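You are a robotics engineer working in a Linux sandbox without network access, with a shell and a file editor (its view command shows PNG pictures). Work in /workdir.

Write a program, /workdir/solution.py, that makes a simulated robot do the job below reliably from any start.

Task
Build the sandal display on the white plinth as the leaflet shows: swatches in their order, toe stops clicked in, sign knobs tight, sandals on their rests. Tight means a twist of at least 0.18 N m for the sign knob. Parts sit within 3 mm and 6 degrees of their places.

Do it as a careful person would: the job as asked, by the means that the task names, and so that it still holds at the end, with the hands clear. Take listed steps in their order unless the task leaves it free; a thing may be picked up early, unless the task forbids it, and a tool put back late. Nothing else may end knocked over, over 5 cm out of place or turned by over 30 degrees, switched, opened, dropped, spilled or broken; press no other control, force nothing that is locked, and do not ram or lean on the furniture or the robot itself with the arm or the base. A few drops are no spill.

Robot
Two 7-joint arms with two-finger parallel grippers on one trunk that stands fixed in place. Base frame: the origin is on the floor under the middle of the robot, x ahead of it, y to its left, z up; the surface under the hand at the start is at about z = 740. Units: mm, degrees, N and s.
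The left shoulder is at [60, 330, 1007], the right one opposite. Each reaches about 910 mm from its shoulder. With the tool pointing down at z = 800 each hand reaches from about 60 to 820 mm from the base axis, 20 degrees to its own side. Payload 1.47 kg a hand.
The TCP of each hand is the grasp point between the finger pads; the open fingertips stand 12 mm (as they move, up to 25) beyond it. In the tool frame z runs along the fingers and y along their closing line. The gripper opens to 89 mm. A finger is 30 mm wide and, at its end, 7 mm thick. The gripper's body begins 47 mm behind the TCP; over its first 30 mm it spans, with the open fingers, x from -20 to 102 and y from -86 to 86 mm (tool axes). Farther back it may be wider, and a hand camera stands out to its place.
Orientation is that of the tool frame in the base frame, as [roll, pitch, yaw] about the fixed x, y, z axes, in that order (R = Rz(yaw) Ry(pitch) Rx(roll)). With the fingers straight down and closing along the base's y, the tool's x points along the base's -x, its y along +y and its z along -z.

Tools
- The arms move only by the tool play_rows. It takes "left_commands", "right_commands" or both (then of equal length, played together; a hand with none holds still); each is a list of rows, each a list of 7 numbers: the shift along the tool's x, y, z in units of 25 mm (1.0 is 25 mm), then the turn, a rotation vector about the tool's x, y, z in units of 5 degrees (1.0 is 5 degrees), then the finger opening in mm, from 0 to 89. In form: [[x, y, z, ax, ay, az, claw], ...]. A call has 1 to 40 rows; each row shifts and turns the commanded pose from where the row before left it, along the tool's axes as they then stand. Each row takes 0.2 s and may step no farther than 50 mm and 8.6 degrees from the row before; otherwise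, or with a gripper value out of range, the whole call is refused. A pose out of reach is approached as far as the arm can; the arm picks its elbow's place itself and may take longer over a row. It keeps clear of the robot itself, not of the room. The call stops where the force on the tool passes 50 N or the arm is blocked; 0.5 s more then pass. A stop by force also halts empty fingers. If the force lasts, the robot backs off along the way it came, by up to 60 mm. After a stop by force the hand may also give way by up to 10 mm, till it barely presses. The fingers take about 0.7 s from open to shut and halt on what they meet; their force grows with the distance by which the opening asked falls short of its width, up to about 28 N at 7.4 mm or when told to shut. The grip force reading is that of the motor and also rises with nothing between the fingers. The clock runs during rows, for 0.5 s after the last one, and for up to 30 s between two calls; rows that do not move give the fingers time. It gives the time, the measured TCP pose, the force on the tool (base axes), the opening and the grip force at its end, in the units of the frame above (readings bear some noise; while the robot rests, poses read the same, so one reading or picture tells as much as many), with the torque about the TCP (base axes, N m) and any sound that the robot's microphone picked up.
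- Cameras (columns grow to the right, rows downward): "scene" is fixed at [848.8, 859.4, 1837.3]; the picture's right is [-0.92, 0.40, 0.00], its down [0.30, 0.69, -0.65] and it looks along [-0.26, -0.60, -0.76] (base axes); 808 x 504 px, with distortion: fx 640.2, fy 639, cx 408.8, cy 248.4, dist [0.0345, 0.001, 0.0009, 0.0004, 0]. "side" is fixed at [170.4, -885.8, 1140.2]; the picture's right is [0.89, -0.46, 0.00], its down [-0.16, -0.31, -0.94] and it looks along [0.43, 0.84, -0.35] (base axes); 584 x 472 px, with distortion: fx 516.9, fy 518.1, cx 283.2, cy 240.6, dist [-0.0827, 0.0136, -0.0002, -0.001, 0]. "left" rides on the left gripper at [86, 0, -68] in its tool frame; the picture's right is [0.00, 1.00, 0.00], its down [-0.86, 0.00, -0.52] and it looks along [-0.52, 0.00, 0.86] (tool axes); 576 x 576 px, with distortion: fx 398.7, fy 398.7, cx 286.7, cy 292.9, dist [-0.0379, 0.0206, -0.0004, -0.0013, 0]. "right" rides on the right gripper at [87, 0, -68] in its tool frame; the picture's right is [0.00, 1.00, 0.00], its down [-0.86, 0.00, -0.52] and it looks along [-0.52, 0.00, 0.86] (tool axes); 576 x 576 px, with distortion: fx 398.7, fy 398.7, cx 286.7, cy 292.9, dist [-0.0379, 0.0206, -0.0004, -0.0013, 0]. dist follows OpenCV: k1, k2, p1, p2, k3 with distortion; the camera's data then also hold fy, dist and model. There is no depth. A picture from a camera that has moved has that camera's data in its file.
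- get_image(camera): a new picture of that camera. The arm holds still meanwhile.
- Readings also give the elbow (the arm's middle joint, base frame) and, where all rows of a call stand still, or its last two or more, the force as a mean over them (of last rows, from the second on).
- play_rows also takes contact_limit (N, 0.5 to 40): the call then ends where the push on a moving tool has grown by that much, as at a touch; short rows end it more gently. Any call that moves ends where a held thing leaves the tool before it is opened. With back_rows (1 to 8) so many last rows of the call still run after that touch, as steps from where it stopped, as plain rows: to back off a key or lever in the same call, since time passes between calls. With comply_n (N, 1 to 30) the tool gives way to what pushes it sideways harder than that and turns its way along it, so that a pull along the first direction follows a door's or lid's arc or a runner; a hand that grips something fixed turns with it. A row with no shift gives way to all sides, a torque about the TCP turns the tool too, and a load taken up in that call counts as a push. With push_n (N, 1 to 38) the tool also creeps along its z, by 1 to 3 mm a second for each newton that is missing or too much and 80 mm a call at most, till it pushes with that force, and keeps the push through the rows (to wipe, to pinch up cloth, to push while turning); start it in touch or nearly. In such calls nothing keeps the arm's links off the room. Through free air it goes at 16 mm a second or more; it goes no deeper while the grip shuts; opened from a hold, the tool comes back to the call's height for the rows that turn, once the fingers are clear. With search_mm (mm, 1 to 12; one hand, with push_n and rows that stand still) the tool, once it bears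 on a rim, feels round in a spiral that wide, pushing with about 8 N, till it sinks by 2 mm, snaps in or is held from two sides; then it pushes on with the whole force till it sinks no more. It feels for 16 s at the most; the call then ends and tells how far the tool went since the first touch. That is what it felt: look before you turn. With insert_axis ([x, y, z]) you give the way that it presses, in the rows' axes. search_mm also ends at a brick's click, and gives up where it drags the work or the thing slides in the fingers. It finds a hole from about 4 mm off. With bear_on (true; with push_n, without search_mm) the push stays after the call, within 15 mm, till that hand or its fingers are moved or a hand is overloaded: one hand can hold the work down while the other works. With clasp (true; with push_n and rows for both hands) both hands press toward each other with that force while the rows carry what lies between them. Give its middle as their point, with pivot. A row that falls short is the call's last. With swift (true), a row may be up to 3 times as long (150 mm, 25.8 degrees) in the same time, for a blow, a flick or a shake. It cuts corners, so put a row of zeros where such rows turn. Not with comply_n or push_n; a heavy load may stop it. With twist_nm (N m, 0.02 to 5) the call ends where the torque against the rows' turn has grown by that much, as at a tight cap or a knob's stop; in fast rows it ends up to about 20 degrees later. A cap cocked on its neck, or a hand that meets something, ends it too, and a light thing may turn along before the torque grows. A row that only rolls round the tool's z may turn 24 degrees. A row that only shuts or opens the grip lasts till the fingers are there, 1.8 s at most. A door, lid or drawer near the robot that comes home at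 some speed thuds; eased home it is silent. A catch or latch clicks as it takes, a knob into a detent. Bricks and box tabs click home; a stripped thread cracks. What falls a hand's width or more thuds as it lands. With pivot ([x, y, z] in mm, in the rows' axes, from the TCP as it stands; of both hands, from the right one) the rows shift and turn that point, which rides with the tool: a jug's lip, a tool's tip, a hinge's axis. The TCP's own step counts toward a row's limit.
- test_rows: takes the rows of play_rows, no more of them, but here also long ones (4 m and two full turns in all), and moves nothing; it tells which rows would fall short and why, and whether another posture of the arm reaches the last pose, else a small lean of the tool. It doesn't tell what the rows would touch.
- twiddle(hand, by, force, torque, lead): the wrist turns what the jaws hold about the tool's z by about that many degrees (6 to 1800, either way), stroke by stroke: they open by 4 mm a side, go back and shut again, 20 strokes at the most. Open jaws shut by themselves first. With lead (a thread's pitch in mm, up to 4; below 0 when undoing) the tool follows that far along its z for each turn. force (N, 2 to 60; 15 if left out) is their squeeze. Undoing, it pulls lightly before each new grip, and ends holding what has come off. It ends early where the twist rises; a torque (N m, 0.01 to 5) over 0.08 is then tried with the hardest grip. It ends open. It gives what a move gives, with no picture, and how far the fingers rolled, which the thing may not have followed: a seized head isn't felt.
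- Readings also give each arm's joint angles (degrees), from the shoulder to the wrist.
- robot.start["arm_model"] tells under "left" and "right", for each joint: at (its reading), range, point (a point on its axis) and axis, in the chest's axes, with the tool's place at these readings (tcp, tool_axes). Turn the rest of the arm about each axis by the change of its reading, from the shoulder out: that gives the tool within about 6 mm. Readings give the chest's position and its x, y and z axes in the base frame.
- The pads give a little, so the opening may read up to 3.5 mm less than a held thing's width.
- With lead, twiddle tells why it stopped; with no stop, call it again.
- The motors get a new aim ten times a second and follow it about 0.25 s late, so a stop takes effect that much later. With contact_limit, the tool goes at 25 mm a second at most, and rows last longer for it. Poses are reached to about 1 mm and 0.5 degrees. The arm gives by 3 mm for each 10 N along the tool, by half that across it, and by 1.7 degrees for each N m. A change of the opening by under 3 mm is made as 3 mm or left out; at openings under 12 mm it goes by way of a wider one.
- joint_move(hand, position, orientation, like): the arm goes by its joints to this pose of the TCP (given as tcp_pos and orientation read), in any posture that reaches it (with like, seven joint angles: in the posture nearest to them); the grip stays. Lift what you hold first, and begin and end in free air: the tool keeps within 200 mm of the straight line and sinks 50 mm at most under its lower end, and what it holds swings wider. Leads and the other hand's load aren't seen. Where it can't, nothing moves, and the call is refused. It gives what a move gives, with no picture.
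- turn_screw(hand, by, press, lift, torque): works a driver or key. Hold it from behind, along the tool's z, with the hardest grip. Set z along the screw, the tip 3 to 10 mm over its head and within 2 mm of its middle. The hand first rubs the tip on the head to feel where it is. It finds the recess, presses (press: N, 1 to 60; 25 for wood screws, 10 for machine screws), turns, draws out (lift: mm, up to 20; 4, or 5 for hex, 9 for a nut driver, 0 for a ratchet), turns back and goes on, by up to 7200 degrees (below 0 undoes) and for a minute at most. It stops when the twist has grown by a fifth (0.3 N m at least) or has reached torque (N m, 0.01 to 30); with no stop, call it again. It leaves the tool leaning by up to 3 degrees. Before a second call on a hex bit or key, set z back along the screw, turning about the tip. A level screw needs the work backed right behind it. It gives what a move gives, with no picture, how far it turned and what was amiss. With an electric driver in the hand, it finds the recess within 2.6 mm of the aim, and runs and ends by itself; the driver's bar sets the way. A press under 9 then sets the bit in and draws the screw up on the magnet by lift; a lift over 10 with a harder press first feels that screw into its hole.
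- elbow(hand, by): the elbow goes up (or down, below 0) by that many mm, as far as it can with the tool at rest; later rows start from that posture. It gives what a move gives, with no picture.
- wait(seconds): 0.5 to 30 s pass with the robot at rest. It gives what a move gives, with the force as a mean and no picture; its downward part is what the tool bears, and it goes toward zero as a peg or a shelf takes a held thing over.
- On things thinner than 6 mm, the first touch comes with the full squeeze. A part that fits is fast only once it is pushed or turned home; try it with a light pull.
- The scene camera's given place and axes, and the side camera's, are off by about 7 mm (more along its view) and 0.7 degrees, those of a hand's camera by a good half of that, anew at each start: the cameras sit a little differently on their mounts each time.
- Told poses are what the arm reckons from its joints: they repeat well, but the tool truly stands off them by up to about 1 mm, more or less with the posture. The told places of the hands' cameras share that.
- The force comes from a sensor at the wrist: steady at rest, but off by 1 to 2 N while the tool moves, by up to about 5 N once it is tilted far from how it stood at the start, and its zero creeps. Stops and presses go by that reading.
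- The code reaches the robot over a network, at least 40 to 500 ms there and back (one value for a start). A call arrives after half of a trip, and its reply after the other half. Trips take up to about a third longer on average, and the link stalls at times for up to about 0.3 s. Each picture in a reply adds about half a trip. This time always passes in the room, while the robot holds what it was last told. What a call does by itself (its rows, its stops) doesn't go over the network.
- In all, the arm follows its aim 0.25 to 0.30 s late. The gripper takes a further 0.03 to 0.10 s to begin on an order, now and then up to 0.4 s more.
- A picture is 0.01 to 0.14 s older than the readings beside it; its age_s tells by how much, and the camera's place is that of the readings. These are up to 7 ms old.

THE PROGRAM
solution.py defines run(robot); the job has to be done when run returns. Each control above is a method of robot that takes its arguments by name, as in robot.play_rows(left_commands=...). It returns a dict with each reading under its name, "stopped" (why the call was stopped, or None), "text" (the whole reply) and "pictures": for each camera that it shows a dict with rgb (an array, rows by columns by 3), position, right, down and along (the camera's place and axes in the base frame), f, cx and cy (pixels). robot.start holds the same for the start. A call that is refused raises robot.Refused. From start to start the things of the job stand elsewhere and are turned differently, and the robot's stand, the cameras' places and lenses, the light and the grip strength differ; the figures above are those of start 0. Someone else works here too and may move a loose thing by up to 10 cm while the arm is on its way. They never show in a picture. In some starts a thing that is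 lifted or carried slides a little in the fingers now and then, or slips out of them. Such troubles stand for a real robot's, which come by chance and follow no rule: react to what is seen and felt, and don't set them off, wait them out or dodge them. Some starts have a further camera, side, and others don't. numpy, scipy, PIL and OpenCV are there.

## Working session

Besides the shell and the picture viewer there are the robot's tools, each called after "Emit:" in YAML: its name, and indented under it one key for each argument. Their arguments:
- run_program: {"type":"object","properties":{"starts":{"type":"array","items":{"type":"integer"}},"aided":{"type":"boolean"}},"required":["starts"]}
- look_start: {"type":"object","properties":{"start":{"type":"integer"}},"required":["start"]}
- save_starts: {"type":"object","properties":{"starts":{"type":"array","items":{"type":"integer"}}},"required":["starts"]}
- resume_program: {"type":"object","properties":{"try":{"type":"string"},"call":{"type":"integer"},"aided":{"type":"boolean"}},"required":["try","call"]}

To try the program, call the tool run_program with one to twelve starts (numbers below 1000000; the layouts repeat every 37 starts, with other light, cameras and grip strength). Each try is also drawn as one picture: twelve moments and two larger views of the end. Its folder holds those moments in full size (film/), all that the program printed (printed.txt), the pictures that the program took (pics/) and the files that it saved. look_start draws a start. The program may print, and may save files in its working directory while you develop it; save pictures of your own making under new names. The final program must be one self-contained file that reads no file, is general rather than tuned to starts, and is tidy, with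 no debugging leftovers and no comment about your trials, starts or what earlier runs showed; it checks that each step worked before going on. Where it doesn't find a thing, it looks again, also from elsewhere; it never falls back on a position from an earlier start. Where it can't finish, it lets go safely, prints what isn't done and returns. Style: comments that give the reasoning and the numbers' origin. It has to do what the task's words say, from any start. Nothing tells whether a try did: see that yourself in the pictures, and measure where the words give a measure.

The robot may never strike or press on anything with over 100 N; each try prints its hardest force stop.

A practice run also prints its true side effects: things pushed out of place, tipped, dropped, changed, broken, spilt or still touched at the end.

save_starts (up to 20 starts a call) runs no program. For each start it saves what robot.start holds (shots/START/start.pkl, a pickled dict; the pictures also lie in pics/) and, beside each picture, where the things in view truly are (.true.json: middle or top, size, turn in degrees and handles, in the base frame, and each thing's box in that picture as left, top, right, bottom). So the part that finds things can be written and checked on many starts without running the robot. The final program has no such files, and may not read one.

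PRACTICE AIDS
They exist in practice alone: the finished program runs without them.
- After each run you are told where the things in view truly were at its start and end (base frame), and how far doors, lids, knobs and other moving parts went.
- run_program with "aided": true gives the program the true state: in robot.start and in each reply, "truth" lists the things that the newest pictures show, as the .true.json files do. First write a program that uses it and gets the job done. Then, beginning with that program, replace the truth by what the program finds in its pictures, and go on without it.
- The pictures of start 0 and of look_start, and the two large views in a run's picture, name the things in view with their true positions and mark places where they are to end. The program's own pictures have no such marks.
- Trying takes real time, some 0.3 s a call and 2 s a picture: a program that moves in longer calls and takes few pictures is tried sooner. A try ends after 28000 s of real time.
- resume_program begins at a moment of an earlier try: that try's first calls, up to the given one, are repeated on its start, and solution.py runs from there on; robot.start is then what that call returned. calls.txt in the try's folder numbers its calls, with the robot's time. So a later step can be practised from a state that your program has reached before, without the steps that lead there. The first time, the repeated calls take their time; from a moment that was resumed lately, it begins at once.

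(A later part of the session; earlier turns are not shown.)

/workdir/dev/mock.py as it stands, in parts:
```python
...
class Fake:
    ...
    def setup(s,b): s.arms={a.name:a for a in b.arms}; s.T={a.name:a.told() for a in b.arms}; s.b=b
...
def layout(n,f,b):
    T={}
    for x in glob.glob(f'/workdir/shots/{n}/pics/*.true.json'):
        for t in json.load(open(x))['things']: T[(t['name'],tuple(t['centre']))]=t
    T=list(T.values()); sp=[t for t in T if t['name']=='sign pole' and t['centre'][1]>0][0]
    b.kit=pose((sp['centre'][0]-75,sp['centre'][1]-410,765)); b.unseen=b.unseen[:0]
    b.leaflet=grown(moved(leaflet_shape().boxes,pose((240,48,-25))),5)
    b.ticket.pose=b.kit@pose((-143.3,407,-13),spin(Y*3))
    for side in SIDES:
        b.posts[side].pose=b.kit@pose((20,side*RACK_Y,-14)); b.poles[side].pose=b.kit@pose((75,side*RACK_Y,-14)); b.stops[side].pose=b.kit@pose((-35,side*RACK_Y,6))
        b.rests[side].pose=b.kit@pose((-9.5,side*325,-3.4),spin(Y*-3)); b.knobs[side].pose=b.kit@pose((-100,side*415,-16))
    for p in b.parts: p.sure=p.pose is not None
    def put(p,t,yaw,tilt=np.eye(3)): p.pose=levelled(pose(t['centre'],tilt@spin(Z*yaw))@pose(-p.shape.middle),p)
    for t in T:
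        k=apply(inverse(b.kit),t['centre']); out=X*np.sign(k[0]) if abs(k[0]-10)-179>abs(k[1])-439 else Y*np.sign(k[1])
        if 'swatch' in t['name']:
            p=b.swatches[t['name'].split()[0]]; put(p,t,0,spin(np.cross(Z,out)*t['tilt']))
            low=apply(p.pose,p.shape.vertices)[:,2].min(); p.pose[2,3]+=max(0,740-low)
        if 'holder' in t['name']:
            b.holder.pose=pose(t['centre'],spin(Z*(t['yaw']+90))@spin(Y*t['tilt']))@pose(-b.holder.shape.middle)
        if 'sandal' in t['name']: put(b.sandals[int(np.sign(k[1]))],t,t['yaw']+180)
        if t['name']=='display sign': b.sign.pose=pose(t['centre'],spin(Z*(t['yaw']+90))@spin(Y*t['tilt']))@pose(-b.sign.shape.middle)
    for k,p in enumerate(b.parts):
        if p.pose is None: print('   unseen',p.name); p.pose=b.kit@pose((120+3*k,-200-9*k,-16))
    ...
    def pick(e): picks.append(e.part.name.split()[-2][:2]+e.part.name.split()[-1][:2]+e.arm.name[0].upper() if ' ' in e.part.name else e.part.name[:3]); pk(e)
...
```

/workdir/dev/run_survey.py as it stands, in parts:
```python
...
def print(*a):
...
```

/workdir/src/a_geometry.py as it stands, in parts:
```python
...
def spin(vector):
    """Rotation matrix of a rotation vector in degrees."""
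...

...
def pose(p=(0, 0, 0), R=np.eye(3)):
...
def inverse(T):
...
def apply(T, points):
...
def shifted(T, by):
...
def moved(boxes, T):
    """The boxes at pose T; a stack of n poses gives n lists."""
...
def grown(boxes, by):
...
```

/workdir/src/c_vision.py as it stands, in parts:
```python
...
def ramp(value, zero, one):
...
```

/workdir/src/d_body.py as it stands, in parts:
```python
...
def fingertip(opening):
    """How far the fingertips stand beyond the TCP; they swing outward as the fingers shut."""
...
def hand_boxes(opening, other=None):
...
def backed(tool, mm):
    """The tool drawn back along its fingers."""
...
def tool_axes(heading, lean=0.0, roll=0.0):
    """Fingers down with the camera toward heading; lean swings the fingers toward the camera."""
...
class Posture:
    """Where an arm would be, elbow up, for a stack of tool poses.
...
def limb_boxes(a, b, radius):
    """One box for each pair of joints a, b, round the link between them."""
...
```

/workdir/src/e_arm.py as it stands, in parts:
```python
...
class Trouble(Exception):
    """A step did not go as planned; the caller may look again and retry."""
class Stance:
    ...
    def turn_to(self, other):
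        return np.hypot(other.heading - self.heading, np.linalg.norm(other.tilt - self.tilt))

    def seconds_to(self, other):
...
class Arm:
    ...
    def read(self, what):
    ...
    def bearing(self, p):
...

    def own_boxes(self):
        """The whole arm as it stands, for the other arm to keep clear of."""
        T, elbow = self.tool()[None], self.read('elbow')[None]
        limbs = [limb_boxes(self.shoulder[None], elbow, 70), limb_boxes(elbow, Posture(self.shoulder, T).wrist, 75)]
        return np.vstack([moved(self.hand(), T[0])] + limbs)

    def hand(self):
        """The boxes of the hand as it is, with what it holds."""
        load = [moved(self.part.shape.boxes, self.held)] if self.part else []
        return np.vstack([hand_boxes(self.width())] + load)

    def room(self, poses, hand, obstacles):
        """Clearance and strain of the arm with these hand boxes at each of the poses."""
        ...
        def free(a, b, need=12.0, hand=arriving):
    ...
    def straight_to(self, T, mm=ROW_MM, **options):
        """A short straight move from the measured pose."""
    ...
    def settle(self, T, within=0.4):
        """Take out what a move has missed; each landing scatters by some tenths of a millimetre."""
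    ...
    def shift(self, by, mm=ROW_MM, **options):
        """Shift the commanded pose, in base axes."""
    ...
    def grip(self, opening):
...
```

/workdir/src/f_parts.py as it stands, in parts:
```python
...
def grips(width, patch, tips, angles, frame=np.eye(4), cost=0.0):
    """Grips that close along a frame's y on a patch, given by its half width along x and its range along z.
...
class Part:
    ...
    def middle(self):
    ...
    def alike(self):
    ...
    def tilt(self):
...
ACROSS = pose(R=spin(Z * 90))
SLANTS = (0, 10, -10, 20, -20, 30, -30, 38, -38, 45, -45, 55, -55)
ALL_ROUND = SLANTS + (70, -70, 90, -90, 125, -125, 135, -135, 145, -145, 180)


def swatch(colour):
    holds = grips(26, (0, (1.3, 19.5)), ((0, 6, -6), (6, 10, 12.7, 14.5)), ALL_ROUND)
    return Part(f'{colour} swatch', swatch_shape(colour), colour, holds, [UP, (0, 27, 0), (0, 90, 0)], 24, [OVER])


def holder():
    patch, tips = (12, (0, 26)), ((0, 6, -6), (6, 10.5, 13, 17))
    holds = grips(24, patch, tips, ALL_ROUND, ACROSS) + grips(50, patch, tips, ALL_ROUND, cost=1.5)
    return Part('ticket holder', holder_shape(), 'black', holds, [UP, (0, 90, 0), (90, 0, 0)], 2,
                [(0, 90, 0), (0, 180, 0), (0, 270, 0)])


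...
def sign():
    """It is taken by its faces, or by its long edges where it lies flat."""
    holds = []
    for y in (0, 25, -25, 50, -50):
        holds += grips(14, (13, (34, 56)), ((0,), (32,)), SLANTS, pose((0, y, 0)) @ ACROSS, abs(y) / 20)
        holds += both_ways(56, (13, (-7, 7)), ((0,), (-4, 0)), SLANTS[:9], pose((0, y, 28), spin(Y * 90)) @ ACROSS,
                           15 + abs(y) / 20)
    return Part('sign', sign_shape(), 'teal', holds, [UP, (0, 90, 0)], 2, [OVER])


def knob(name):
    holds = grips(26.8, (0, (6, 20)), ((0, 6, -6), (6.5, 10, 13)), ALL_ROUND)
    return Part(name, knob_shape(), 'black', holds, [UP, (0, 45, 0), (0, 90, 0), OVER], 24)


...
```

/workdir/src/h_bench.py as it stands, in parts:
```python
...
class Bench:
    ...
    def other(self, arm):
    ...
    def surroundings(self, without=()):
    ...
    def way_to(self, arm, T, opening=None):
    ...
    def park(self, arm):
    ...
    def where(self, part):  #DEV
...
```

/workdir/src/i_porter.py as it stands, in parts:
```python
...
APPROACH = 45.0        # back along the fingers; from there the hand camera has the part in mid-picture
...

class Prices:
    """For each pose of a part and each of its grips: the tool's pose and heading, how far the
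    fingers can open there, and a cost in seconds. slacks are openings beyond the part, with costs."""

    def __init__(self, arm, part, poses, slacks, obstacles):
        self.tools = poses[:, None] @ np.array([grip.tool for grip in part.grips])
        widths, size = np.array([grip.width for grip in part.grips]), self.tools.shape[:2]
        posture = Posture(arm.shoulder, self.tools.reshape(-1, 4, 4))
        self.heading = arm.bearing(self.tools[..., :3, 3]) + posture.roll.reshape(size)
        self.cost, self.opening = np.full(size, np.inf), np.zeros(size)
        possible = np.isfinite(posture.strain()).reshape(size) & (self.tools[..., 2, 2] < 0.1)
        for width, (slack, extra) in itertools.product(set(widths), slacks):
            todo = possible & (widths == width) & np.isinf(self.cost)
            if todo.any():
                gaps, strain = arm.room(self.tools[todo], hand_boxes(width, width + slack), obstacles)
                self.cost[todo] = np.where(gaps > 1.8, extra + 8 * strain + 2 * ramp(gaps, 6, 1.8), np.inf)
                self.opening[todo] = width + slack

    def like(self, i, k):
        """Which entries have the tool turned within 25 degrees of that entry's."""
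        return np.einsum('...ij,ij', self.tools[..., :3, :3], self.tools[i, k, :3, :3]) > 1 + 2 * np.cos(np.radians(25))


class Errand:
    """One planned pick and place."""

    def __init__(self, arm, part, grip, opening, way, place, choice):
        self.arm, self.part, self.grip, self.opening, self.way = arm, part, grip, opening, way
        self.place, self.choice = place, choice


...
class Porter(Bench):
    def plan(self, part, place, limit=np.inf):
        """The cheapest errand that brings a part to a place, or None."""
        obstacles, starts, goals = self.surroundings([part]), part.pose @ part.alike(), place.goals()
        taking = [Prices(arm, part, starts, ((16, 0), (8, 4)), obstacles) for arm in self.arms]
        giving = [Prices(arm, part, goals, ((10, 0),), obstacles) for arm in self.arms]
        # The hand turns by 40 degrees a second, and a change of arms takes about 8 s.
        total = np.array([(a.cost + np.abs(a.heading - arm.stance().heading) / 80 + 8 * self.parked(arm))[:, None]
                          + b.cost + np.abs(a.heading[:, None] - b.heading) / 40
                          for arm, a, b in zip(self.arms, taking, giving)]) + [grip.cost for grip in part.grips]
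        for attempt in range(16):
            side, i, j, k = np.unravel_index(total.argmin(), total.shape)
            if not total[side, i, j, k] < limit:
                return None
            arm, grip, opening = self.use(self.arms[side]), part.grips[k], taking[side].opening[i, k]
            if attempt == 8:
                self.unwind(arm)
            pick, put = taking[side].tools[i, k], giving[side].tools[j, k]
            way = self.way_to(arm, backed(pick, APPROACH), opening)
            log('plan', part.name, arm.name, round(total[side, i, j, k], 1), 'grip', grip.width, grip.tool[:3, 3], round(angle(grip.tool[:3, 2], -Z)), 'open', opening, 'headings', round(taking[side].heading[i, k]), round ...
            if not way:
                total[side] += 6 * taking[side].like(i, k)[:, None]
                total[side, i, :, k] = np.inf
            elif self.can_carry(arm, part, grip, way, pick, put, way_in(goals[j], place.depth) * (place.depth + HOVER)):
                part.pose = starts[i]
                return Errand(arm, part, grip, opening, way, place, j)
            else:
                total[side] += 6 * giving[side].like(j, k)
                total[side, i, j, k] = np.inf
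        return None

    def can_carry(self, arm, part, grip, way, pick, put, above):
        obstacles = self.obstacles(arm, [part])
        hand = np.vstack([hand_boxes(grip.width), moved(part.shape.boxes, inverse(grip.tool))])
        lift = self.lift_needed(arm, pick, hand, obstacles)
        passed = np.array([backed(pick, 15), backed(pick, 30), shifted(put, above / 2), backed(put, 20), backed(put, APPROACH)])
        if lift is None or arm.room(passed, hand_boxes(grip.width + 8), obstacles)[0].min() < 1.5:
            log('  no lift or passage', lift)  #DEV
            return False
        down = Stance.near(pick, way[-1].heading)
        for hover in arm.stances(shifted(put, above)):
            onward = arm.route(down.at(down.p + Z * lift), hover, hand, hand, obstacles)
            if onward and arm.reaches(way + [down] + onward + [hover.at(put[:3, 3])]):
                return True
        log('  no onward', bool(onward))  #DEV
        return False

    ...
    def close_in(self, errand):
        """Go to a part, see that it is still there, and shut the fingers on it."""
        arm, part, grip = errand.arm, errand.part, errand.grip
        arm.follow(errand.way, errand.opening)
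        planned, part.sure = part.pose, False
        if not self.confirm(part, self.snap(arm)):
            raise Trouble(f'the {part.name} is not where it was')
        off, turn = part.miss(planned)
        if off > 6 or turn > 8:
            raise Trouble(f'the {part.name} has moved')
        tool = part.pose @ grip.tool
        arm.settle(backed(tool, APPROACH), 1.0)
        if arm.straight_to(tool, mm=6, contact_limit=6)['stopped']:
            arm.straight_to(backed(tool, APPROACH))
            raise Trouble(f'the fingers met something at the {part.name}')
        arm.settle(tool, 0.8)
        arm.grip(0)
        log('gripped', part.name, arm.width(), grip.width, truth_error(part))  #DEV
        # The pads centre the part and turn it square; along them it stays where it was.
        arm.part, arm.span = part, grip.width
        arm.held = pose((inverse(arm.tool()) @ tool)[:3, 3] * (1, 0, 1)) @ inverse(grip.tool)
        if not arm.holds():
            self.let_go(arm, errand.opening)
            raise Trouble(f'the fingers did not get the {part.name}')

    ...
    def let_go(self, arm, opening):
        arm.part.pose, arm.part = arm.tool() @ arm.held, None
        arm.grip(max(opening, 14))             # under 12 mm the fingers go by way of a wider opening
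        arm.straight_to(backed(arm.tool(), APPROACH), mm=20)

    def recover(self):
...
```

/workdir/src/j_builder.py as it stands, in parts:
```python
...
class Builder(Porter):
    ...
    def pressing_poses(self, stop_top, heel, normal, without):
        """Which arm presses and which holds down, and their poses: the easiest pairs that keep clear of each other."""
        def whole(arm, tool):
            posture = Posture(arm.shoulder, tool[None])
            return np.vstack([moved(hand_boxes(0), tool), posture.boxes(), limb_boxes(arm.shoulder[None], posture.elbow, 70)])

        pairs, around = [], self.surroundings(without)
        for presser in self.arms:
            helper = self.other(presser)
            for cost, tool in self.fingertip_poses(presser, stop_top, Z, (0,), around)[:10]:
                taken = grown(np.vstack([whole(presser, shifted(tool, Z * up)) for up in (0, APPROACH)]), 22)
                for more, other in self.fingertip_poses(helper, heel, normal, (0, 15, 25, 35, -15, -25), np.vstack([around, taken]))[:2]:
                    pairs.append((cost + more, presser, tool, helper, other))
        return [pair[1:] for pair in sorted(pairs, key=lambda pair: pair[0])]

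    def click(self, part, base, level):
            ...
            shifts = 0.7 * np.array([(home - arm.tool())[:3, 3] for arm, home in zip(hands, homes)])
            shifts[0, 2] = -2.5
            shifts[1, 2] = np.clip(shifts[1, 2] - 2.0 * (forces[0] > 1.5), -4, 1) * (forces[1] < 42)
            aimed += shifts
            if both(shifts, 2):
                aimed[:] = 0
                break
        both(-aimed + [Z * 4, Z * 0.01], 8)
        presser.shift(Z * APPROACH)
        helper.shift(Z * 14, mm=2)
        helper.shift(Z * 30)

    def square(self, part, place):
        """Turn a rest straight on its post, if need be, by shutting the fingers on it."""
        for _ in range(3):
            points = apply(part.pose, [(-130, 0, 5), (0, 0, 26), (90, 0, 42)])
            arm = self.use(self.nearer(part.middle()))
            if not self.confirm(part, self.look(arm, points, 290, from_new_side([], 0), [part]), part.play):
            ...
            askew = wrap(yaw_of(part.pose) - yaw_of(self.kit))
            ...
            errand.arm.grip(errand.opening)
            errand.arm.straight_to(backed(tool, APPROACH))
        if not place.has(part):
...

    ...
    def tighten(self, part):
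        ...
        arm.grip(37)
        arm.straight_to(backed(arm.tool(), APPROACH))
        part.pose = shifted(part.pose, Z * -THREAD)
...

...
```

```bash
cd /workdir && python - <<'EOF'
s=open('src/i_porter.py').read()
a=s.index('class Prices:'); b=s.index('    def like(self')
s=s[:a]+'''def stand_off(arm, tools, hand, obstacles):
    """For each tool pose, the shift to where it is approached from, and whether that is free.

    That is back along the fingers, or straight up where the arm cannot reach so far back."""
    back = -APPROACH * tools[:, :3, 2]
    back[np.isinf(Posture(arm.shoulder, shifted(tools, back)).strain())] = APPROACH * Z
    gaps, strain = arm.room(shifted(tools, back), hand, obstacles)
    return back, (gaps > 2.5) & np.isfinite(strain)


class Prices:
    """For each pose of a part and each of its grips: the tool's pose, heading and stand-off, how far
    the fingers can open there, and a cost in seconds. slacks are openings beyond the part, with costs."""

    def __init__(self, arm, part, poses, slacks, obstacles):
        self.tools = poses[:, None] @ np.array([grip.tool for grip in part.grips])
        widths, size = np.array([grip.width for grip in part.grips]), self.tools.shape[:2]
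        posture = Posture(arm.shoulder, self.tools.reshape(-1, 4, 4))
        self.heading = arm.bearing(self.tools[..., :3, 3]) + posture.roll.reshape(size)
        self.cost, self.opening, self.back = np.full(size, np.inf), np.zeros(size), np.zeros(size + (3,))
        strain = posture.strain().reshape(size)
        for width, (slack, extra) in itertools.product(set(widths), slacks):
            todo = np.isfinite(strain) & (self.tools[..., 2, 2] < 0.1) & (widths == width) & np.isinf(self.cost)
            gaps = np.zeros(size)
            gaps[todo] = arm.room(self.tools[todo], hand_boxes(width, width + slack), obstacles)[0]
            todo &= gaps > 1.8
            self.back[todo], free = stand_off(arm, self.tools[todo], hand_boxes(width + slack), obstacles)
            self.cost[todo] = np.where(free, (extra + 8 * strain + 2 * ramp(gaps, 6, 1.8))[todo], np.inf)
            self.opening[todo] = width + slack

'''+s[b:]
s=s.replace('''    def __init__(self, arm, part, grip, opening, way, place, choice):
        self.arm, self.part, self.grip, self.opening, self.way = arm, part, grip, opening, way
''','''    def __init__(self, arm, part, grip, opening, way, back, place, choice):
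        self.arm, self.part, self.grip, self.opening, self.way, self.back = arm, part, grip, opening, way, back
''')
s=s.replace('''            pick, put = taking[side].tools[i, k], giving[side].tools[j, k]
            way = self.way_to(arm, backed(pick, APPROACH), opening)''','''            pick, put, back = taking[side].tools[i, k], giving[side].tools[j, k], taking[side].back[i, k]
            way = self.way_to(arm, shifted(pick, back), opening)''')
s=s.replace("Errand(arm, part, grip, opening, way, place, j)","Errand(arm, part, grip, opening, way, back, place, j)")
s=s.replace("passed = np.array([backed(pick, 15), backed(pick, 30), shifted(put, above / 2), backed(put, 20), backed(put, APPROACH)])",
 "passed = np.array([shifted(pick, (way[-1].p - pick[:3, 3]) / 2), shifted(put, above / 2), backed(put, APPROACH / 2)])")
s=s.replace("arm.settle(backed(tool, APPROACH), 1.0)","arm.settle(shifted(tool, errand.back), 1.0)")
s=s.replace('''            arm.straight_to(backed(tool, APPROACH))
            raise Trouble(f'the fingers met''','''            self.withdraw(arm)
            raise Trouble(f'the fingers met''')
s=s.replace('''        arm.straight_to(backed(arm.tool(), APPROACH), mm=20)
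''','''        self.withdraw(arm)

    @staticmethod
    def withdraw(arm):
        tool = arm.tool()
        arm.straight_to(shifted(tool, stand_off(arm, tool[None], arm.hand(), ())[0][0]), mm=20)
''')
open('src/i_porter.py','w').write(s)
s=open('src/j_builder.py').read()
s=s.replace("errand.arm.straight_to(backed(tool, APPROACH))","self.withdraw(errand.arm)").replace("arm.straight_to(backed(arm.tool(), APPROACH))","self.withdraw(arm)")
open('src/j_builder.py','w').write(s)
EOF
export OMP_NUM_THREADS=1; (python dev/mock.py $(seq 0 17) > /tmp/m1.txt 2>&1 &  python dev/mock.py $(seq 18 36) > /tmp/m2.txt 2>&1; wait); cat /tmp/m1.txt /tmp/m2.txt | grep -v "TROUBLE\|stroke" | cut -c1-200; grep -h stroke /tmp/m?.txt | awk '{print $3}' | sort | uniq -c
```

```text
0 [545.  -5.] cpu 12 t 627 calls 414 22 blswR reswR reswR grswR blswR yeswR yeswR tihoR tic shpoL lopoR shreL shreR tostL tostR sipoL sipoR sig siknL siknL lesaL risaR
1 [545. -55.] cpu 11 t 635 calls 393 22 blswR reswR reswR reswR grswR blswR yeswR tihoR tic shpoL lopoR shreR shreR tostR tostR sipoL sipoR sig siknL siknR lesaL risaR
Traceback (most recent call last):
  File "/workdir/dev/mock.py", line 77, in <module>
    try: work()
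         ~~~~^^
  File "/workdir/src/j_builder.py", line 69, in set_swatch
    self.bring(part, self.on_plinth(part, *WELLS[k], -SEAT_DEPTH, SEAT_DEPTH))
    ~~~~~~~~~~^^^^^^^^^^^^^^^^^^^^^^^^^^^^^^^^^^^^^^^^^^^^^^^^^^^^^^^^^^^^^^^^
  File "/workdir/src/i_porter.py", line 312, in bring
    self.put(errand.arm, errand.place, errand.choice)
    ~~~~~~~~^^^^^^^^^^^^^^^^^^^^^^^^^^^^^^^^^^^^^^^^^
  File "/workdir/src/i_porter.py", line 222, in put
    self.go(arm, shifted(tool, axis * (place.depth + HOVER)))
    ~~~~~~~^^^^^^^^^^^^^^^^^^^^^^^^^^^^^^^^^^^^^^^^^^^^^^^^^^
  File "/workdir/src/h_bench.py", line 62, in go
    arm.follow(way, opening)
    ~~~~~~~~~~^^^^^^^^^^^^^^
  File "/workdir/src/e_arm.py", line 198, in follow
    self.play_to(rows, last)
    ~~~~~~~~~~~~^^^^^^^^^^^^
  File "/workdir/src/e_arm.py", line 205, in play_to
    stopped = self.play(rows)['stopped']
              ~~~~~~~~~^^^^^^
  File "/workdir/src/e_arm.py", line 174, in play
    reply = self.link.call('play_rows', **{f'{self.name}_commands': rows[at:at + 40]}, **options)
  File "/workdir/src/e_arm.py", line 54, in call
    reply = getattr(self.robot, name)(**arguments)
  File "/workdir/dev/mock.py", line 31, in play_rows
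    assert 1<=len(rows)<=40 and np.linalg.norm(R[:,:3],axis=1).max()<=2*f and np.linalg.norm(R[:,3:6],axis=1).max()<=1.72*f,(R,)
           ^^^^^^^^^^^^^^^^^^^^^^^^^^^^^^^^^^^^^^^^^^^^^^^^^^^^^^^^^^^^^^^^^^^^^^^^^^^^^^^^^^^^^^^^^^^^^^^^^^^^^^^^^^^^^^^^
AssertionError: (array([[ 0.69,  0.  , -0.4 , -0.  , -0.  ,  0.  ,  0.  ],
       [ 0.  ,  0.  ,  0.  ,  0.  ,  0.  ,  0.  ,  0.  ],
       [ 0.12,  0.05,  0.21,  0.31, -1.26,  1.21,  0.  ],
       [ 0.15,  0.04,  0.2 ,  0.2 , -1.28,  1.21,  0.  ],
       [ 0.18,  0.03,  0.18,  0.1 , -1.3 ,  1.21,  0.  ],
       [ 0.2 ,  0.01,  0.16, -0.01, -1.3 ,  1.22,  0.  ],
       [ 0.21, -0.01,  0.13, -0.11, -1.29,  1.22,  0.  ],
       [ 0.23, -0.03,  0.11, -0.22, -1.28,  1.22,  0.  ],
       [ 0.23, -0.06,  0.08, -0.32, -1.26,  1.22,  0.  ],
       [ 0.23, -0.09,  0.05, -0.42, -1.23,  1.22,  0.  ],
       [ 0.23, -0.11,  0.03, -0.52, -1.19,  1.22,  0.  ],
       [ 0.21, -0.14, -0.  , -0.61, -1.15,  1.22,  0.  ],
       [ 0.2 , -0.16, -0.03, -0.7 , -1.09,  1.22,  0.  ],
       [ 0.17, -0.18, -0.06, -0.79, -1.03,  1.22,  0.  ],
       [ 0.  ,  0.  ,  0.  ,  0.  ,  0.  ,  0.  ,  0.  ]]),)
Traceback (most recent call last):
  File "/workdir/dev/mock.py", line 77, in <module>
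    try: work()
         ~~~~^^
  File "/workdir/src/j_builder.py", line 69, in set_swatch
    self.bring(part, self.on_plinth(part, *WELLS[k], -SEAT_DEPTH, SEAT_DEPTH))
    ~~~~~~~~~~^^^^^^^^^^^^^^^^^^^^^^^^^^^^^^^^^^^^^^^^^^^^^^^^^^^^^^^^^^^^^^^^
  File "/workdir/src/i_porter.py", line 312, in bring
    self.put(errand.arm, errand.place, errand.choice)
    ~~~~~~~~^^^^^^^^^^^^^^^^^^^^^^^^^^^^^^^^^^^^^^^^^
  File "/workdir/src/i_porter.py", line 222, in put
    self.go(arm, shifted(tool, axis * (place.depth + HOVER)))
    ~~~~~~~^^^^^^^^^^^^^^^^^^^^^^^^^^^^^^^^^^^^^^^^^^^^^^^^^^
  File "/workdir/src/h_bench.py", line 62, in go
    arm.follow(way, opening)
    ~~~~~~~~~~^^^^^^^^^^^^^^
  File "/workdir/src/e_arm.py", line 198, in follow
    self.play_to(rows, last)
    ~~~~~~~~~~~~^^^^^^^^^^^^
  File "/workdir/src/e_arm.py", line 205, in play_to
    stopped = self.play(rows)['stopped']
              ~~~~~~~~~^^^^^^
  File "/workdir/src/e_arm.py", line 174, in play
    reply = self.link.call('play_rows', **{f'{self.name}_commands': rows[at:at + 40]}, **options)
  File "/workdir/src/e_arm.py", line 54, in call
    reply = getattr(self.robot, name)(**arguments)
  File "/workdir/dev/mock.py", line 31, in play_rows
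    assert 1<=len(rows)<=40 and np.linalg.norm(R[:,:3],axis=1).max()<=2*f and np.linalg.norm(R[:,3:6],axis=1).max()<=1.72*f,(R,)
           ^^^^^^^^^^^^^^^^^^^^^^^^^^^^^^^^^^^^^^^^^^^^^^^^^^^^^^^^^^^^^^^^^^^^^^^^^^^^^^^^^^^^^^^^^^^^^^^^^^^^^^^^^^^^^^^^
AssertionError: (array([[ 0.57,  0.  , -0.57,  0.  , -0.  , -0.  ,  0.  ],
       [ 0.  ,  0.  ,  0.  ,  0.  ,  0.  ,  0.  ,  0.  ],
       [ 0.04, -0.18,  0.04, -0.54, -0.67, -1.53,  0.  ],
       [ 0.06, -0.17,  0.03, -0.47, -0.73, -1.53,  0.  ],
       [ 0.09, -0.17,  0.01, -0.39, -0.77, -1.53,  0.  ],
       [ 0.11, -0.15,  0.  , -0.31, -0.81, -1.53,  0.  ],
       [ 0.13, -0.14, -0.01, -0.22, -0.83, -1.53,  0.  ],
       [ 0.14, -0.12, -0.02, -0.13, -0.85, -1.53,  0.  ],
       [ 0.16, -0.1 , -0.03, -0.05, -0.86, -1.53,  0.  ],
       [ 0.16, -0.08, -0.05,  0.05, -0.86, -1.53,  0.  ],
       [ 0.17, -0.05, -0.06,  0.13, -0.85, -1.53,  0.  ],
       [ 0.17, -0.03, -0.07,  0.22, -0.83, -1.53,  0.  ],
       [ 0.17, -0.01, -0.08,  0.31, -0.81, -1.53,  0.  ],
       [ 0.16,  0.01, -0.1 ,  0.39, -0.77, -1.53,  0.  ],
       [ 0.15,  0.03, -0.11,  0.47, -0.73, -1.53,  0.  ],
       [ 0.14,  0.04, -0.12,  0.54, -0.67, -1.53,  0.  ],
       [ 0.  ,  0.  ,  0.  ,  0.  ,  0.  ,  0.  ,  0.  ]]),)
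      2 0
      2 10
```

```bash
cd /workdir && python - <<'EOF'
s=open('src/e_arm.py').read()
s=s.replace('''        return np.hypot(other.heading - self.heading, np.linalg.norm(other.tilt - self.tilt))
''','''        """The most that the tool turns on the way; the two motions add up the more, the more it is tilted."""
        about, over = abs(other.heading - self.heading), np.linalg.norm(other.tilt - self.tilt)
        lean = np.radians(min(90, max(np.linalg.norm(self.tilt), np.linalg.norm(other.tilt))))
        return np.sqrt(about ** 2 + over ** 2 + 2 * about * over * np.sin(lean))
''')
open('src/e_arm.py','w').write(s)
EOF
cat > dev/mockall.sh <<'EOF'
cd /workdir; export OMP_NUM_THREADS=1; (python dev/mock.py $(seq 0 17) > /tmp/m1.txt 2>&1 &  python dev/mock.py $(seq 18 36) > /tmp/m2.txt 2>&1; wait); cat /tmp/m1.txt /tmp/m2.txt | grep -v "TROUBLE\|stroke" | cut -c1-${1:-200} | tail -90; grep -h stroke /tmp/m?.txt | awk '{print $3}' | sort | uniq -c
EOF
bash dev/mockall.sh
```

```text
0 [545.  -5.] cpu 12 t 633 calls 419 22 blswR reswR reswR grswR blswR yeswR yeswR tihoR tic shpoL lopoR shreL shreR tostL tostR sipoL sipoR sig siknL siknL lesaL risaR
1 [545. -55.] cpu 10 t 633 calls 393 22 blswR reswR reswR reswR grswR blswR yeswR tihoR tic shpoL lopoR shreR shreR tostR tostR sipoL sipoR sig siknL siknR lesaL risaR
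   FAILED right toe stop the left arm finds no way aside
2 [445.  45.] cpu 14 t 620 calls 384 22 blswR blswR blswR reswR grswR blswR yeswR tihoR tic shpoL lopoL shreL shreL tostL tostL sipoL sipoR sig siknL siknL lesaL risaR
   FAILED left toe stop the right arm finds no way aside
3 [495.  -5.] cpu 13 t 619 calls 386 22 blswR reswR grswR grswR blswR yeswR tihoR tihoR tic shpoL lopoL shreL shreR tostR tostR sipoL sipoR sig siknL siknL lesaL risaR
   FAILED sign no grip brings the sign to its place
   FAILED left sign knob the left sign knob does not stay in its place
   FAILED right sign knob the right sign knob does not stay in its place
4 [495.  95.] cpu 46 t 878 calls 617 43 blswR reswR grswR blswR blswR blswR yeswR tihoR tic shpoL lopoL shreL shreL tostL tostL sipoL sipoL siknL siknL siknL siknL siknL siknL siknL siknL siknL siknL 
   FAILED right toe stop the left arm finds no way aside
5 [445.  45.] cpu 18 t 644 calls 404 24 blswR blswR blswR reswR grswR blswR blswR blswR yeswR tihoR tic shpoL lopoL shreL shreL tostL tostL sipoL sipoR sig siknL siknL lesaL risaR
   FAILED swatch 3 of 5 no grip brings the green swatch to its place
6 [595.  -5.] cpu 32 t 684 calls 440 24 blswR reswR blswR blswR blswR blswR blswR blswR yeswR tihoR tic shpoL lopoR shreL shreR tostL tostR sipoL sipoR sig siknL siknR lesaL risaR
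7 [495.  45.] cpu 21 t 703 calls 442 26 blswR reswR reswR reswR grswR grswR blswR blswR blswR yeswR tihoR tihoR tic shpoL lopoL shreL shreL tostL tostL sipoL sipoR sig siknL siknL lesaL risaR
   FAILED ticket holder no grip brings the ticket holder to its place
   FAILED right sign knob no grip brings the right sign knob to its place
8 [495.  95.] cpu 55 t 512 calls 320 18 blswR reswR grswR blswR yeswR tic shpoL lopoL shreL shreL tostL tostL sipoL sipoL sig siknL lesaL risaR
9 [545.  95.] cpu 8 t 581 calls 356 20 blswL reswR grswR blswR yeswR tihoR tic shpoL lopoL shreL shreL tostL tostL sipoL sipoR sig siknL siknL lesaL risaR
10 [595.  45.] cpu 18 t 678 calls 421 23 blswR blswL reswR grswR blswR yeswL tihoR tihoR tihoR tic shpoL lopoR shreL shreL tostL tostR sipoL sipoR sig siknL siknL lesaL risaR
   FAILED sign no grip brings the sign to its place
   FAILED right sign knob no hand can turn the right sign knob
11 [595. -55.] cpu 14 t 609 calls 399 21 blswR reswR grswR grswR blswR yeswR tihoR tihoR tic shpoL lopoR shreL shreR tostL tostR sipoL sipoR siknL siknR lesaL risaR
   FAILED right toe stop the left arm finds no way aside
12 [445.  -5.] cpu 10 t 580 calls 364 20 blswR reswR grswR blswR yeswR tihoR tic shpoR lopoR shreR shreR tostR tostL sipoL sipoR sig siknL siknL lesaL risaR
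   FAILED swatch 2 of 5 no grip brings the red swatch to its place
13 [595.  95.] cpu 25 t 672 calls 415 23 blswR blswL grswR grswR blswR yeswR yeswR yeswR tihoR tic shpoL lopoL shreL shreL tostL tostL sipoL sipoR sig siknL siknL lesaL risaR
   FAILED swatch 1 of 5 no grip brings the blue swatch to its place
14 [545.  95.] cpu 32 t 547 calls 339 19 reswR grswR blswR yeswR tihoR tic shpoL lopoL shreL shreL tostL tostL sipoL sipoR sig siknL siknL lesaL risaR
15 [545. -55.] cpu 7 t 584 calls 365 20 blswR reswR grswR blswR yeswR tihoR tic shpoL lopoR shreR shreR tostR tostR sipoL sipoR sig siknL siknR lesaL risaR
   FAILED swatch 2 of 5 no grip brings the red swatch to its place
16 [595.  45.] cpu 23 t 627 calls 389 21 blswR blswL grswR blswR yeswR tihoR tihoR tic shpoL lopoR shreL shreL tostL tostR sipoL sipoR sig siknL siknL lesaL risaR
   FAILED swatch 4 of 5 no grip brings the black swatch to its place
   FAILED sign no grip brings the sign to its place
   FAILED right sign knob no hand can turn the right sign knob
17 [595. -55.] cpu 34 t 583 calls 384 20 blswR blswR reswR grswR yeswR tihoR tihoR tic shpoL lopoR shreL shreR tostL tostR sipoL sipoR siknL siknR lesaL risaR
18 [545.  -5.] cpu 13 t 648 calls 409 22 blswR reswR grswR blswR yeswR yeswR yeswR tihoR tic shpoL lopoR shreL shreR tostL tostR sipoL sipoR sig siknL siknL lesaL risaR
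   FAILED sign no grip brings the sign to its place
19 [ 595. -105.] cpu 6 t 572 calls 356 19 blswR reswR grswR blswR yeswR tihoR tic shpoL lopoR shreR shreR tostR tostR sipoL sipoR siknL siknR lesaL risaR
20 [545. -55.] cpu 9 t 619 calls 381 21 blswR reswR grswR blswR yeswR tihoR tihoR tic shpoL lopoR shreR shreR tostR tostR sipoL sipoR sig siknL siknR lesaL risaR
21 [495.  45.] cpu 14 t 608 calls 384 22 blswR reswR grswR blswR blswR blswR yeswR tihoR tic shpoL lopoL shreL shreL tostL tostL sipoL sipoR sig siknL siknL lesaL risaR
   FAILED right toe stop the right arm finds no way aside
   FAILED left sign pole the right arm finds no way aside
22 [445.  95.] cpu 11 t 549 calls 342 19 blswR reswR grswR blswR yeswR tihoR tic shpoL lopoL shreL shreL tostL tostL sipoR sig siknL siknL lesaL risaR
   FAILED swatch 4 of 5 no grip brings the black swatch to its place
   FAILED sign no grip brings the sign to its place
23 [ 595. -105.] cpu 24 t 591 calls 370 20 blswR reswR grswR grswL grswL yeswR tihoR tic shpoL lopoR shreR shreR tostR tostR sipoL sipoR siknL siknR lesaL risaR
24 [545.  -5.] cpu 9 t 614 calls 393 21 blswR reswR grswR blswR yeswR tihoR tihoR tic shpoL lopoR shreL shreR tostL tostR sipoL sipoR sig siknL siknL lesaL risaR
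25 [545.  95.] cpu 11 t 621 calls 388 22 blswR blswL reswR grswR blswR yeswL tihoR tihoR tic shpoL lopoL shreL shreL tostL tostL sipoL sipoR sig siknL siknL lesaL risaR
   FAILED swatch 4 of 5 no grip brings the black swatch to its place
26 [595.  45.] cpu 31 t 657 calls 401 22 blswR blswL reswR reswR grswR grswR yeswR tihoR tic shpoL lopoR shreL shreL tostL tostR sipoL sipoR sig siknL siknR lesaL risaR
27 [495.  45.] cpu 17 t 670 calls 416 24 blswR reswR reswR reswR grswR grswR blswR yeswR tihoR tihoR tic shpoL lopoL shreL shreL tostL tostL sipoL sipoR sig siknL siknL lesaL risaR
28 [545. -55.] cpu 8 t 615 calls 382 21 blswR blswR reswR grswR blswR yeswR tihoR tic shpoL lopoR shreR shreR tostR tostR sipoL sipoR sig siknL siknR lesaL risaR
29 [545. -55.] cpu 7 t 573 calls 362 20 blswR reswR grswR blswR yeswR tihoR tic shpoL lopoR shreR shreR tostR tostR sipoL sipoR sig siknL siknR lesaL risaR
   FAILED swatch 4 of 5 no grip brings the black swatch to its place
30 [595.  45.] cpu 26 t 632 calls 392 21 blswR blswL reswR grswR yeswR tihoR tihoR tic shpoL lopoR shreL shreL tostL tostR sipoL sipoR sig siknL siknL lesaL risaR
   FAILED swatch 3 of 5 no grip brings the green swatch to its place
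31 [ 545. -105.] cpu 26 t 609 calls 372 21 blswR reswR blswR blswR yeswR tihoR tihoR tic shpoR lopoR shreR shreR tostR tostR sipoR sipoR sig siknL siknR lesaL risaR
   FAILED swatch 4 of 5 no grip brings the black swatch to its place
   FAILED ticket holder no grip brings the ticket holder to its place
   FAILED ticket no grip brings the ticket to its place
32 [595.  45.] cpu 55 t 627 calls 386 20 blswR blswL blswL reswR reswR grswR yeswR shpoL lopoR shreL shreL tostL tostR sipoL sipoR sig siknL siknL lesaL risaR
   FAILED sign no grip brings the sign to its place
   FAILED right sign knob no hand can turn the right sign knob
33 [595. -55.] cpu 17 t 647 calls 434 22 blswR reswR grswR grswL grswL blswR yeswR yeswR tihoR tic shpoL lopoR shreR shreR tostL tostR sipoL sipoR siknL siknR lesaL risaR
34 [545.  -5.] cpu 12 t 625 calls 395 21 blswR reswR grswR blswR yeswR tihoR tihoR tic shpoL lopoR shreL shreR tostL tostR sipoL sipoR sig siknL siknL lesaL risaR
   FAILED swatch 2 of 5 no grip brings the red swatch to its place
   FAILED sign no grip brings the sign to its place
   FAILED right sign knob no hand can turn the right sign knob
35 [595. -55.] cpu 26 t 565 calls 374 19 blswR grswR blswR yeswR tihoR tihoR tic shpoL lopoR shreL shreR tostL tostR sipoL sipoR siknL siknR lesaL risaR
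36 [ 545. -105.] cpu 7 t 568 calls 351 20 blswR reswR grswR blswR yeswR tihoR tic shpoR lopoR shreR shreR tostR tostR sipoR sipoR sig siknL siknR lesaL risaR
     37 0
     18 10
      9 20
      1 30
      2 38
```

```bash
cd /workdir && cat > /tmp/t.py <<'EOF'
exec(open('/workdir/dev/lib.py').read())
sh=np.array([60,330,1007.])
for oy in (-5,-55,-105):
  for off in (0,50,75,100):
    out=[]
    for lean in (0,30,45,55,65,75,90):
        g=pose((0,off,0))@pose(R=spin(Z*-90))@pose(np.array((0,0,38))-fingertip(14)*tool_axes(0,lean)[:,2],tool_axes(0,lean))
        T=np.array([pose((595+138.5,oy,765+z))@g for z in (135,215)]+[pose((595+158,oy+305,749))@g])
        out.append('%d:%s'%(lean,Posture(sh,T).stretch.round().astype(int)))
    print(oy,off,*out)
EOF
python /tmp/t.py; grep -h "sign" runs/01[789]*/printed.txt | head -8 | cut -c1-200;  grep -h "grip 0" -A3 runs/017*/printed.txt | cut -c1-200 | tail -30
```

```text
-5 0 0:[706 733 620] 30:[646 670 627] 45:[625 642 639] 55:[616 629 648] 65:[610 618 661] 75:[608 611 675] 90:[753 750 697]
-5 50 0:[686 714 620] 30:[635 658 636] 45:[617 635 651] 55:[610 623 664] 65:[606 614 678] 75:[605 609 693] 90:[751 747 717]
-5 75 0:[677 705 621] 30:[630 654 642] 45:[615 633 660] 55:[608 622 673] 65:[605 614 688] 75:[605 609 704] 90:[610 606 727]
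-5 100 0:[669 697 623] 30:[627 651 649] 45:[613 631 668] 55:[608 621 683] 65:[605 614 699] 75:[606 609 715] 90:[611 607 739]
-55 0 0:[729 755 624] 30:[661 684 621] 45:[636 654 629] 55:[625 637 637] 65:[618 626 647] 75:[615 618 659] 90:[759 755 681]
-55 50 0:[706 733 620] 30:[646 670 627] 45:[625 642 639] 55:[616 629 648] 65:[610 618 661] 75:[608 611 675] 90:[753 750 697]
-55 75 0:[696 723 619] 30:[640 664 631] 45:[621 638 644] 55:[612 625 656] 65:[607 616 669] 75:[606 610 684] 90:[752 748 707]
-55 100 0:[686 714 620] 30:[635 658 636] 45:[617 635 651] 55:[610 623 664] 65:[606 614 678] 75:[605 609 693] 90:[751 747 717]
-105 0 0:[754 779 631] 30:[680 701 619] 45:[651 668 623] 55:[637 650 629] 65:[629 636 638] 75:[625 628 647] 90:[767 764 669]
-105 50 0:[729 755 624] 30:[661 684 621] 45:[636 654 629] 55:[625 637 637] 65:[618 626 647] 75:[615 618 659] 90:[759 755 681]
-105 75 0:[717 744 621] 30:[653 676 623] 45:[630 648 634] 55:[620 632 643] 65:[613 621 653] 75:[611 614 667] 90:[756 752 689]
-105 100 0:[706 733 620] 30:[646 670 627] 45:[625 642 639] 55:[616 629 648] 65:[610 618 661] 75:[608 611 675] 90:[753 750 697]
   TRUE sign pole [684.0, 113.0, 867.0] 90.0 0 [765.0, 970.0]
   TRUE sign pole [684.0, -123.0, 867.0] 90.0 0 [765.0, 970.0]
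   TRUE sign pole [684.0, 113.0, 867.0] 90.0 0 [765.0, 970.0]
   TRUE sign pole [684.0, -123.0, 867.0] 90.0 0 [765.0, 970.0]
   TRUE display sign [703.0, 301.0, 838.0] -90.0 0 [809.0, 866.0]
   TRUE sign pole [684.0, 113.0, 867.0] 90.0 0 [765.0, 970.0]
   TRUE sign pole [684.0, -123.0, 867.0] 90.0 0 [765.0, 970.0]
   TRUE display sign [683.0, -5.0, 1035.0] -90.0 0 [1006.0, 1063.0]
l grip 0 at [702.8, 350.6, 802.9] [179.9, -24.8, -90.2] F [-0.2, -0.5, -0.5] T [0.09, 0.04, -0.03] w 14.0 t 372.3  
   TRUE sign pole [684.0, 113.0, 867.0] 90.0 0 [765.0, 970.0]
   TRUE sign pole [684.0, -123.0, 867.0] 90.0 0 [765.0, 970.0]
   TRUE display sign [703.0, 301.0, 838.0] -90.0 0 [809.0, 866.0]
```

```bash
cd /workdir && cat > /tmp/t.py <<'EOF'
import sys
args=sys.argv[1:]; sys.argv=sys.argv[:1]
exec(open('/workdir/dev/mock.py').read())
ims=[]
for n,name in ((6,'green'),(8,'holder'),(13,'red'),(14,'blue'),(16,'red'),(17,'black'),(23,'black'),(26,'black'),(30,'black'),(31,'green'),(32,'black'),(32,'holder'),(35,'red')):
    f=Fake(n); b=Builder(f); f.setup(b); layout(n,f,b)
    p=[p for p in b.parts if name in p.name][0]
    near=[(q.name,apply(inverse(b.kit),q.middle()).round()) for q in b.parts if q is not p and np.linalg.norm((q.middle()-p.middle())[:2])<75 and ('swatch' in q.name or 'holder' in q.name)]
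    P=Prices(b.right,p,p.pose@p.alike(),((16,0),(8,4)),b.surroundings([p]))
    print(n,b.kit[:2,3],name,apply(inverse(b.kit),p.middle()).round(),round(p.tilt()),'picks',np.isfinite(P.cost).sum(),near)
EOF
OMP_NUM_THREADS=1 python /tmp/t.py
```

```text
6 [595.  -5.] green [ 119. -422.   -4.] 0 picks 4 [('red swatch', array([ 189., -410.,   -4.]))]
8 [495.  95.] holder [ -88. -404.   -3.] 0 picks 0 []
13 [595.  95.] red [ 224. -441.  -12.] 90 picks 0 []
14 [545.  95.] blue [ -78. -422.   -4.] 0 picks 0 []
16 [595.  45.] red [ 221. -378.  -12.] 90 picks 0 [('black swatch', array([ 204., -317.,  -13.]))]
17 [595. -55.] black [ -72. -429.   -4.] 0 picks 0 []
23 [ 595. -105.] black [ 123. -410.   -4.] 0 picks 0 []
26 [595.  45.] black [ -82. -395.   -4.] 0 picks 0 []
30 [595.  45.] black [ 115. -402.   -4.] 0 picks 0 []
31 [ 545. -105.] green [ 219. -434.  -12.] 90 picks 0 [('red swatch', array([ 204., -379.,  -13.]))]
32 [595.  45.] black [ 112. -420.   -4.] 0 picks 0 [('green swatch', array([ 133., -365.,   -4.]))]
32 [595.  45.] holder [ 219. -442.  -13.] 90 picks 0 []
35 [595. -55.] red [ 112. -403.   -4.] 0 picks 0 []
```

```bash
cd /workdir && python - <<'EOF'
s=open('src/f_parts.py').read()
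s=s.replace('''ALL_ROUND = SLANTS + (70, -70, 90, -90, 125, -125, 135, -135, 145, -145, 180)
''','''ALL_ROUND = SLANTS + (180,) + tuple(sign * turn for turn in (5, 15, 70, 90, 102, 112, 125, 135, 145) for sign in (1, -1))
OFF_CENTRE = (0, 6, -6, 10.5, -10.5)
''')
s=s.replace("((0, 6, -6), (6, 10, 12.7, 14.5))","(OFF_CENTRE, (6, 10, 12.7, 14.5))").replace("((0, 6, -6), (6, 10.5, 13, 17))","(OFF_CENTRE, (6, 10.5, 13, 17))").replace("((0, 6, -6), (6.5, 10, 13))","(OFF_CENTRE, (6.5, 10, 13))")
s=s.replace('''    for y in (0, 25, -25, 50, -50):
        holds += grips(14, (13, (34, 56)), ((0,), (32,)), SLANTS, pose((0, y, 0)) @ ACROSS, abs(y) / 20)
''','''    for y in (0, 25, -25, 50, -50, 75, -75):
        holds += grips(14, (13, (34, 56)), ((0,), (32, 38, 44)), SLANTS + (50, -50, 62, -62), pose((0, y, 0)) @ ACROSS,
                       (y / 30) ** 2)
''').replace("15 + abs(y) / 20)","15 + (y / 30) ** 2)")
open('src/f_parts.py','w').write(s)
s=open('src/e_arm.py').read()
a=s.index('    def own_boxes(self):'); b=s.index('    def hand(self):')
s=s[:a]+'''    def body(self, tool, hand, elbow=None):
        """The whole arm at a pose, with room to spare, for the other arm to keep clear of."""
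        posture = Posture(self.shoulder, tool[None])
        elbow = posture.elbow if elbow is None else elbow[None]
        return np.vstack([moved(hand, tool), limb_boxes(self.shoulder[None], elbow, 70), limb_boxes(elbow, posture.wrist, 70)])

    def own_boxes(self):
        return self.body(self.tool(), self.hand(), self.read('elbow'))

'''+s[b:]
open('src/e_arm.py','w').write(s)
s=open('src/j_builder.py').read()
a=s.index('        def whole(arm, tool):'); b=s.index('        pairs, around =')
s=s[:a]+s[b:]
s=s.replace("taken = grown(np.vstack([whole(presser, shifted(tool, Z * up)) for up in (0, APPROACH)]), 22)","taken = grown(np.vstack([presser.body(shifted(tool, Z * up), hand_boxes(0)) for up in (0, 30)]), 20)")
s=s.replace('''        presser.shift(Z * APPROACH)
        helper.shift(Z * 14, mm=2)
        helper.shift(Z * 30)
''','''        presser.straight_to(shifted(tool, Z * 30))
        helper.shift(Z * 14, mm=2)
        helper.straight_to(shifted(other, Z * 30))
        self.park(helper)
''')
open('src/j_builder.py','w').write(s)
s=open('dev/mock.py').read()
s=s.replace("b.kit@pose((-100,side*415,-16))","b.kit@pose((-190,side*350,-25))")
open('dev/mock.py','w').write(s)
EOF
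bash dev/mockall.sh 130
```

```text
Still running in the background as job /tmp/bash_jobs.1000/305c33c4fab7 (pid 6559).
```

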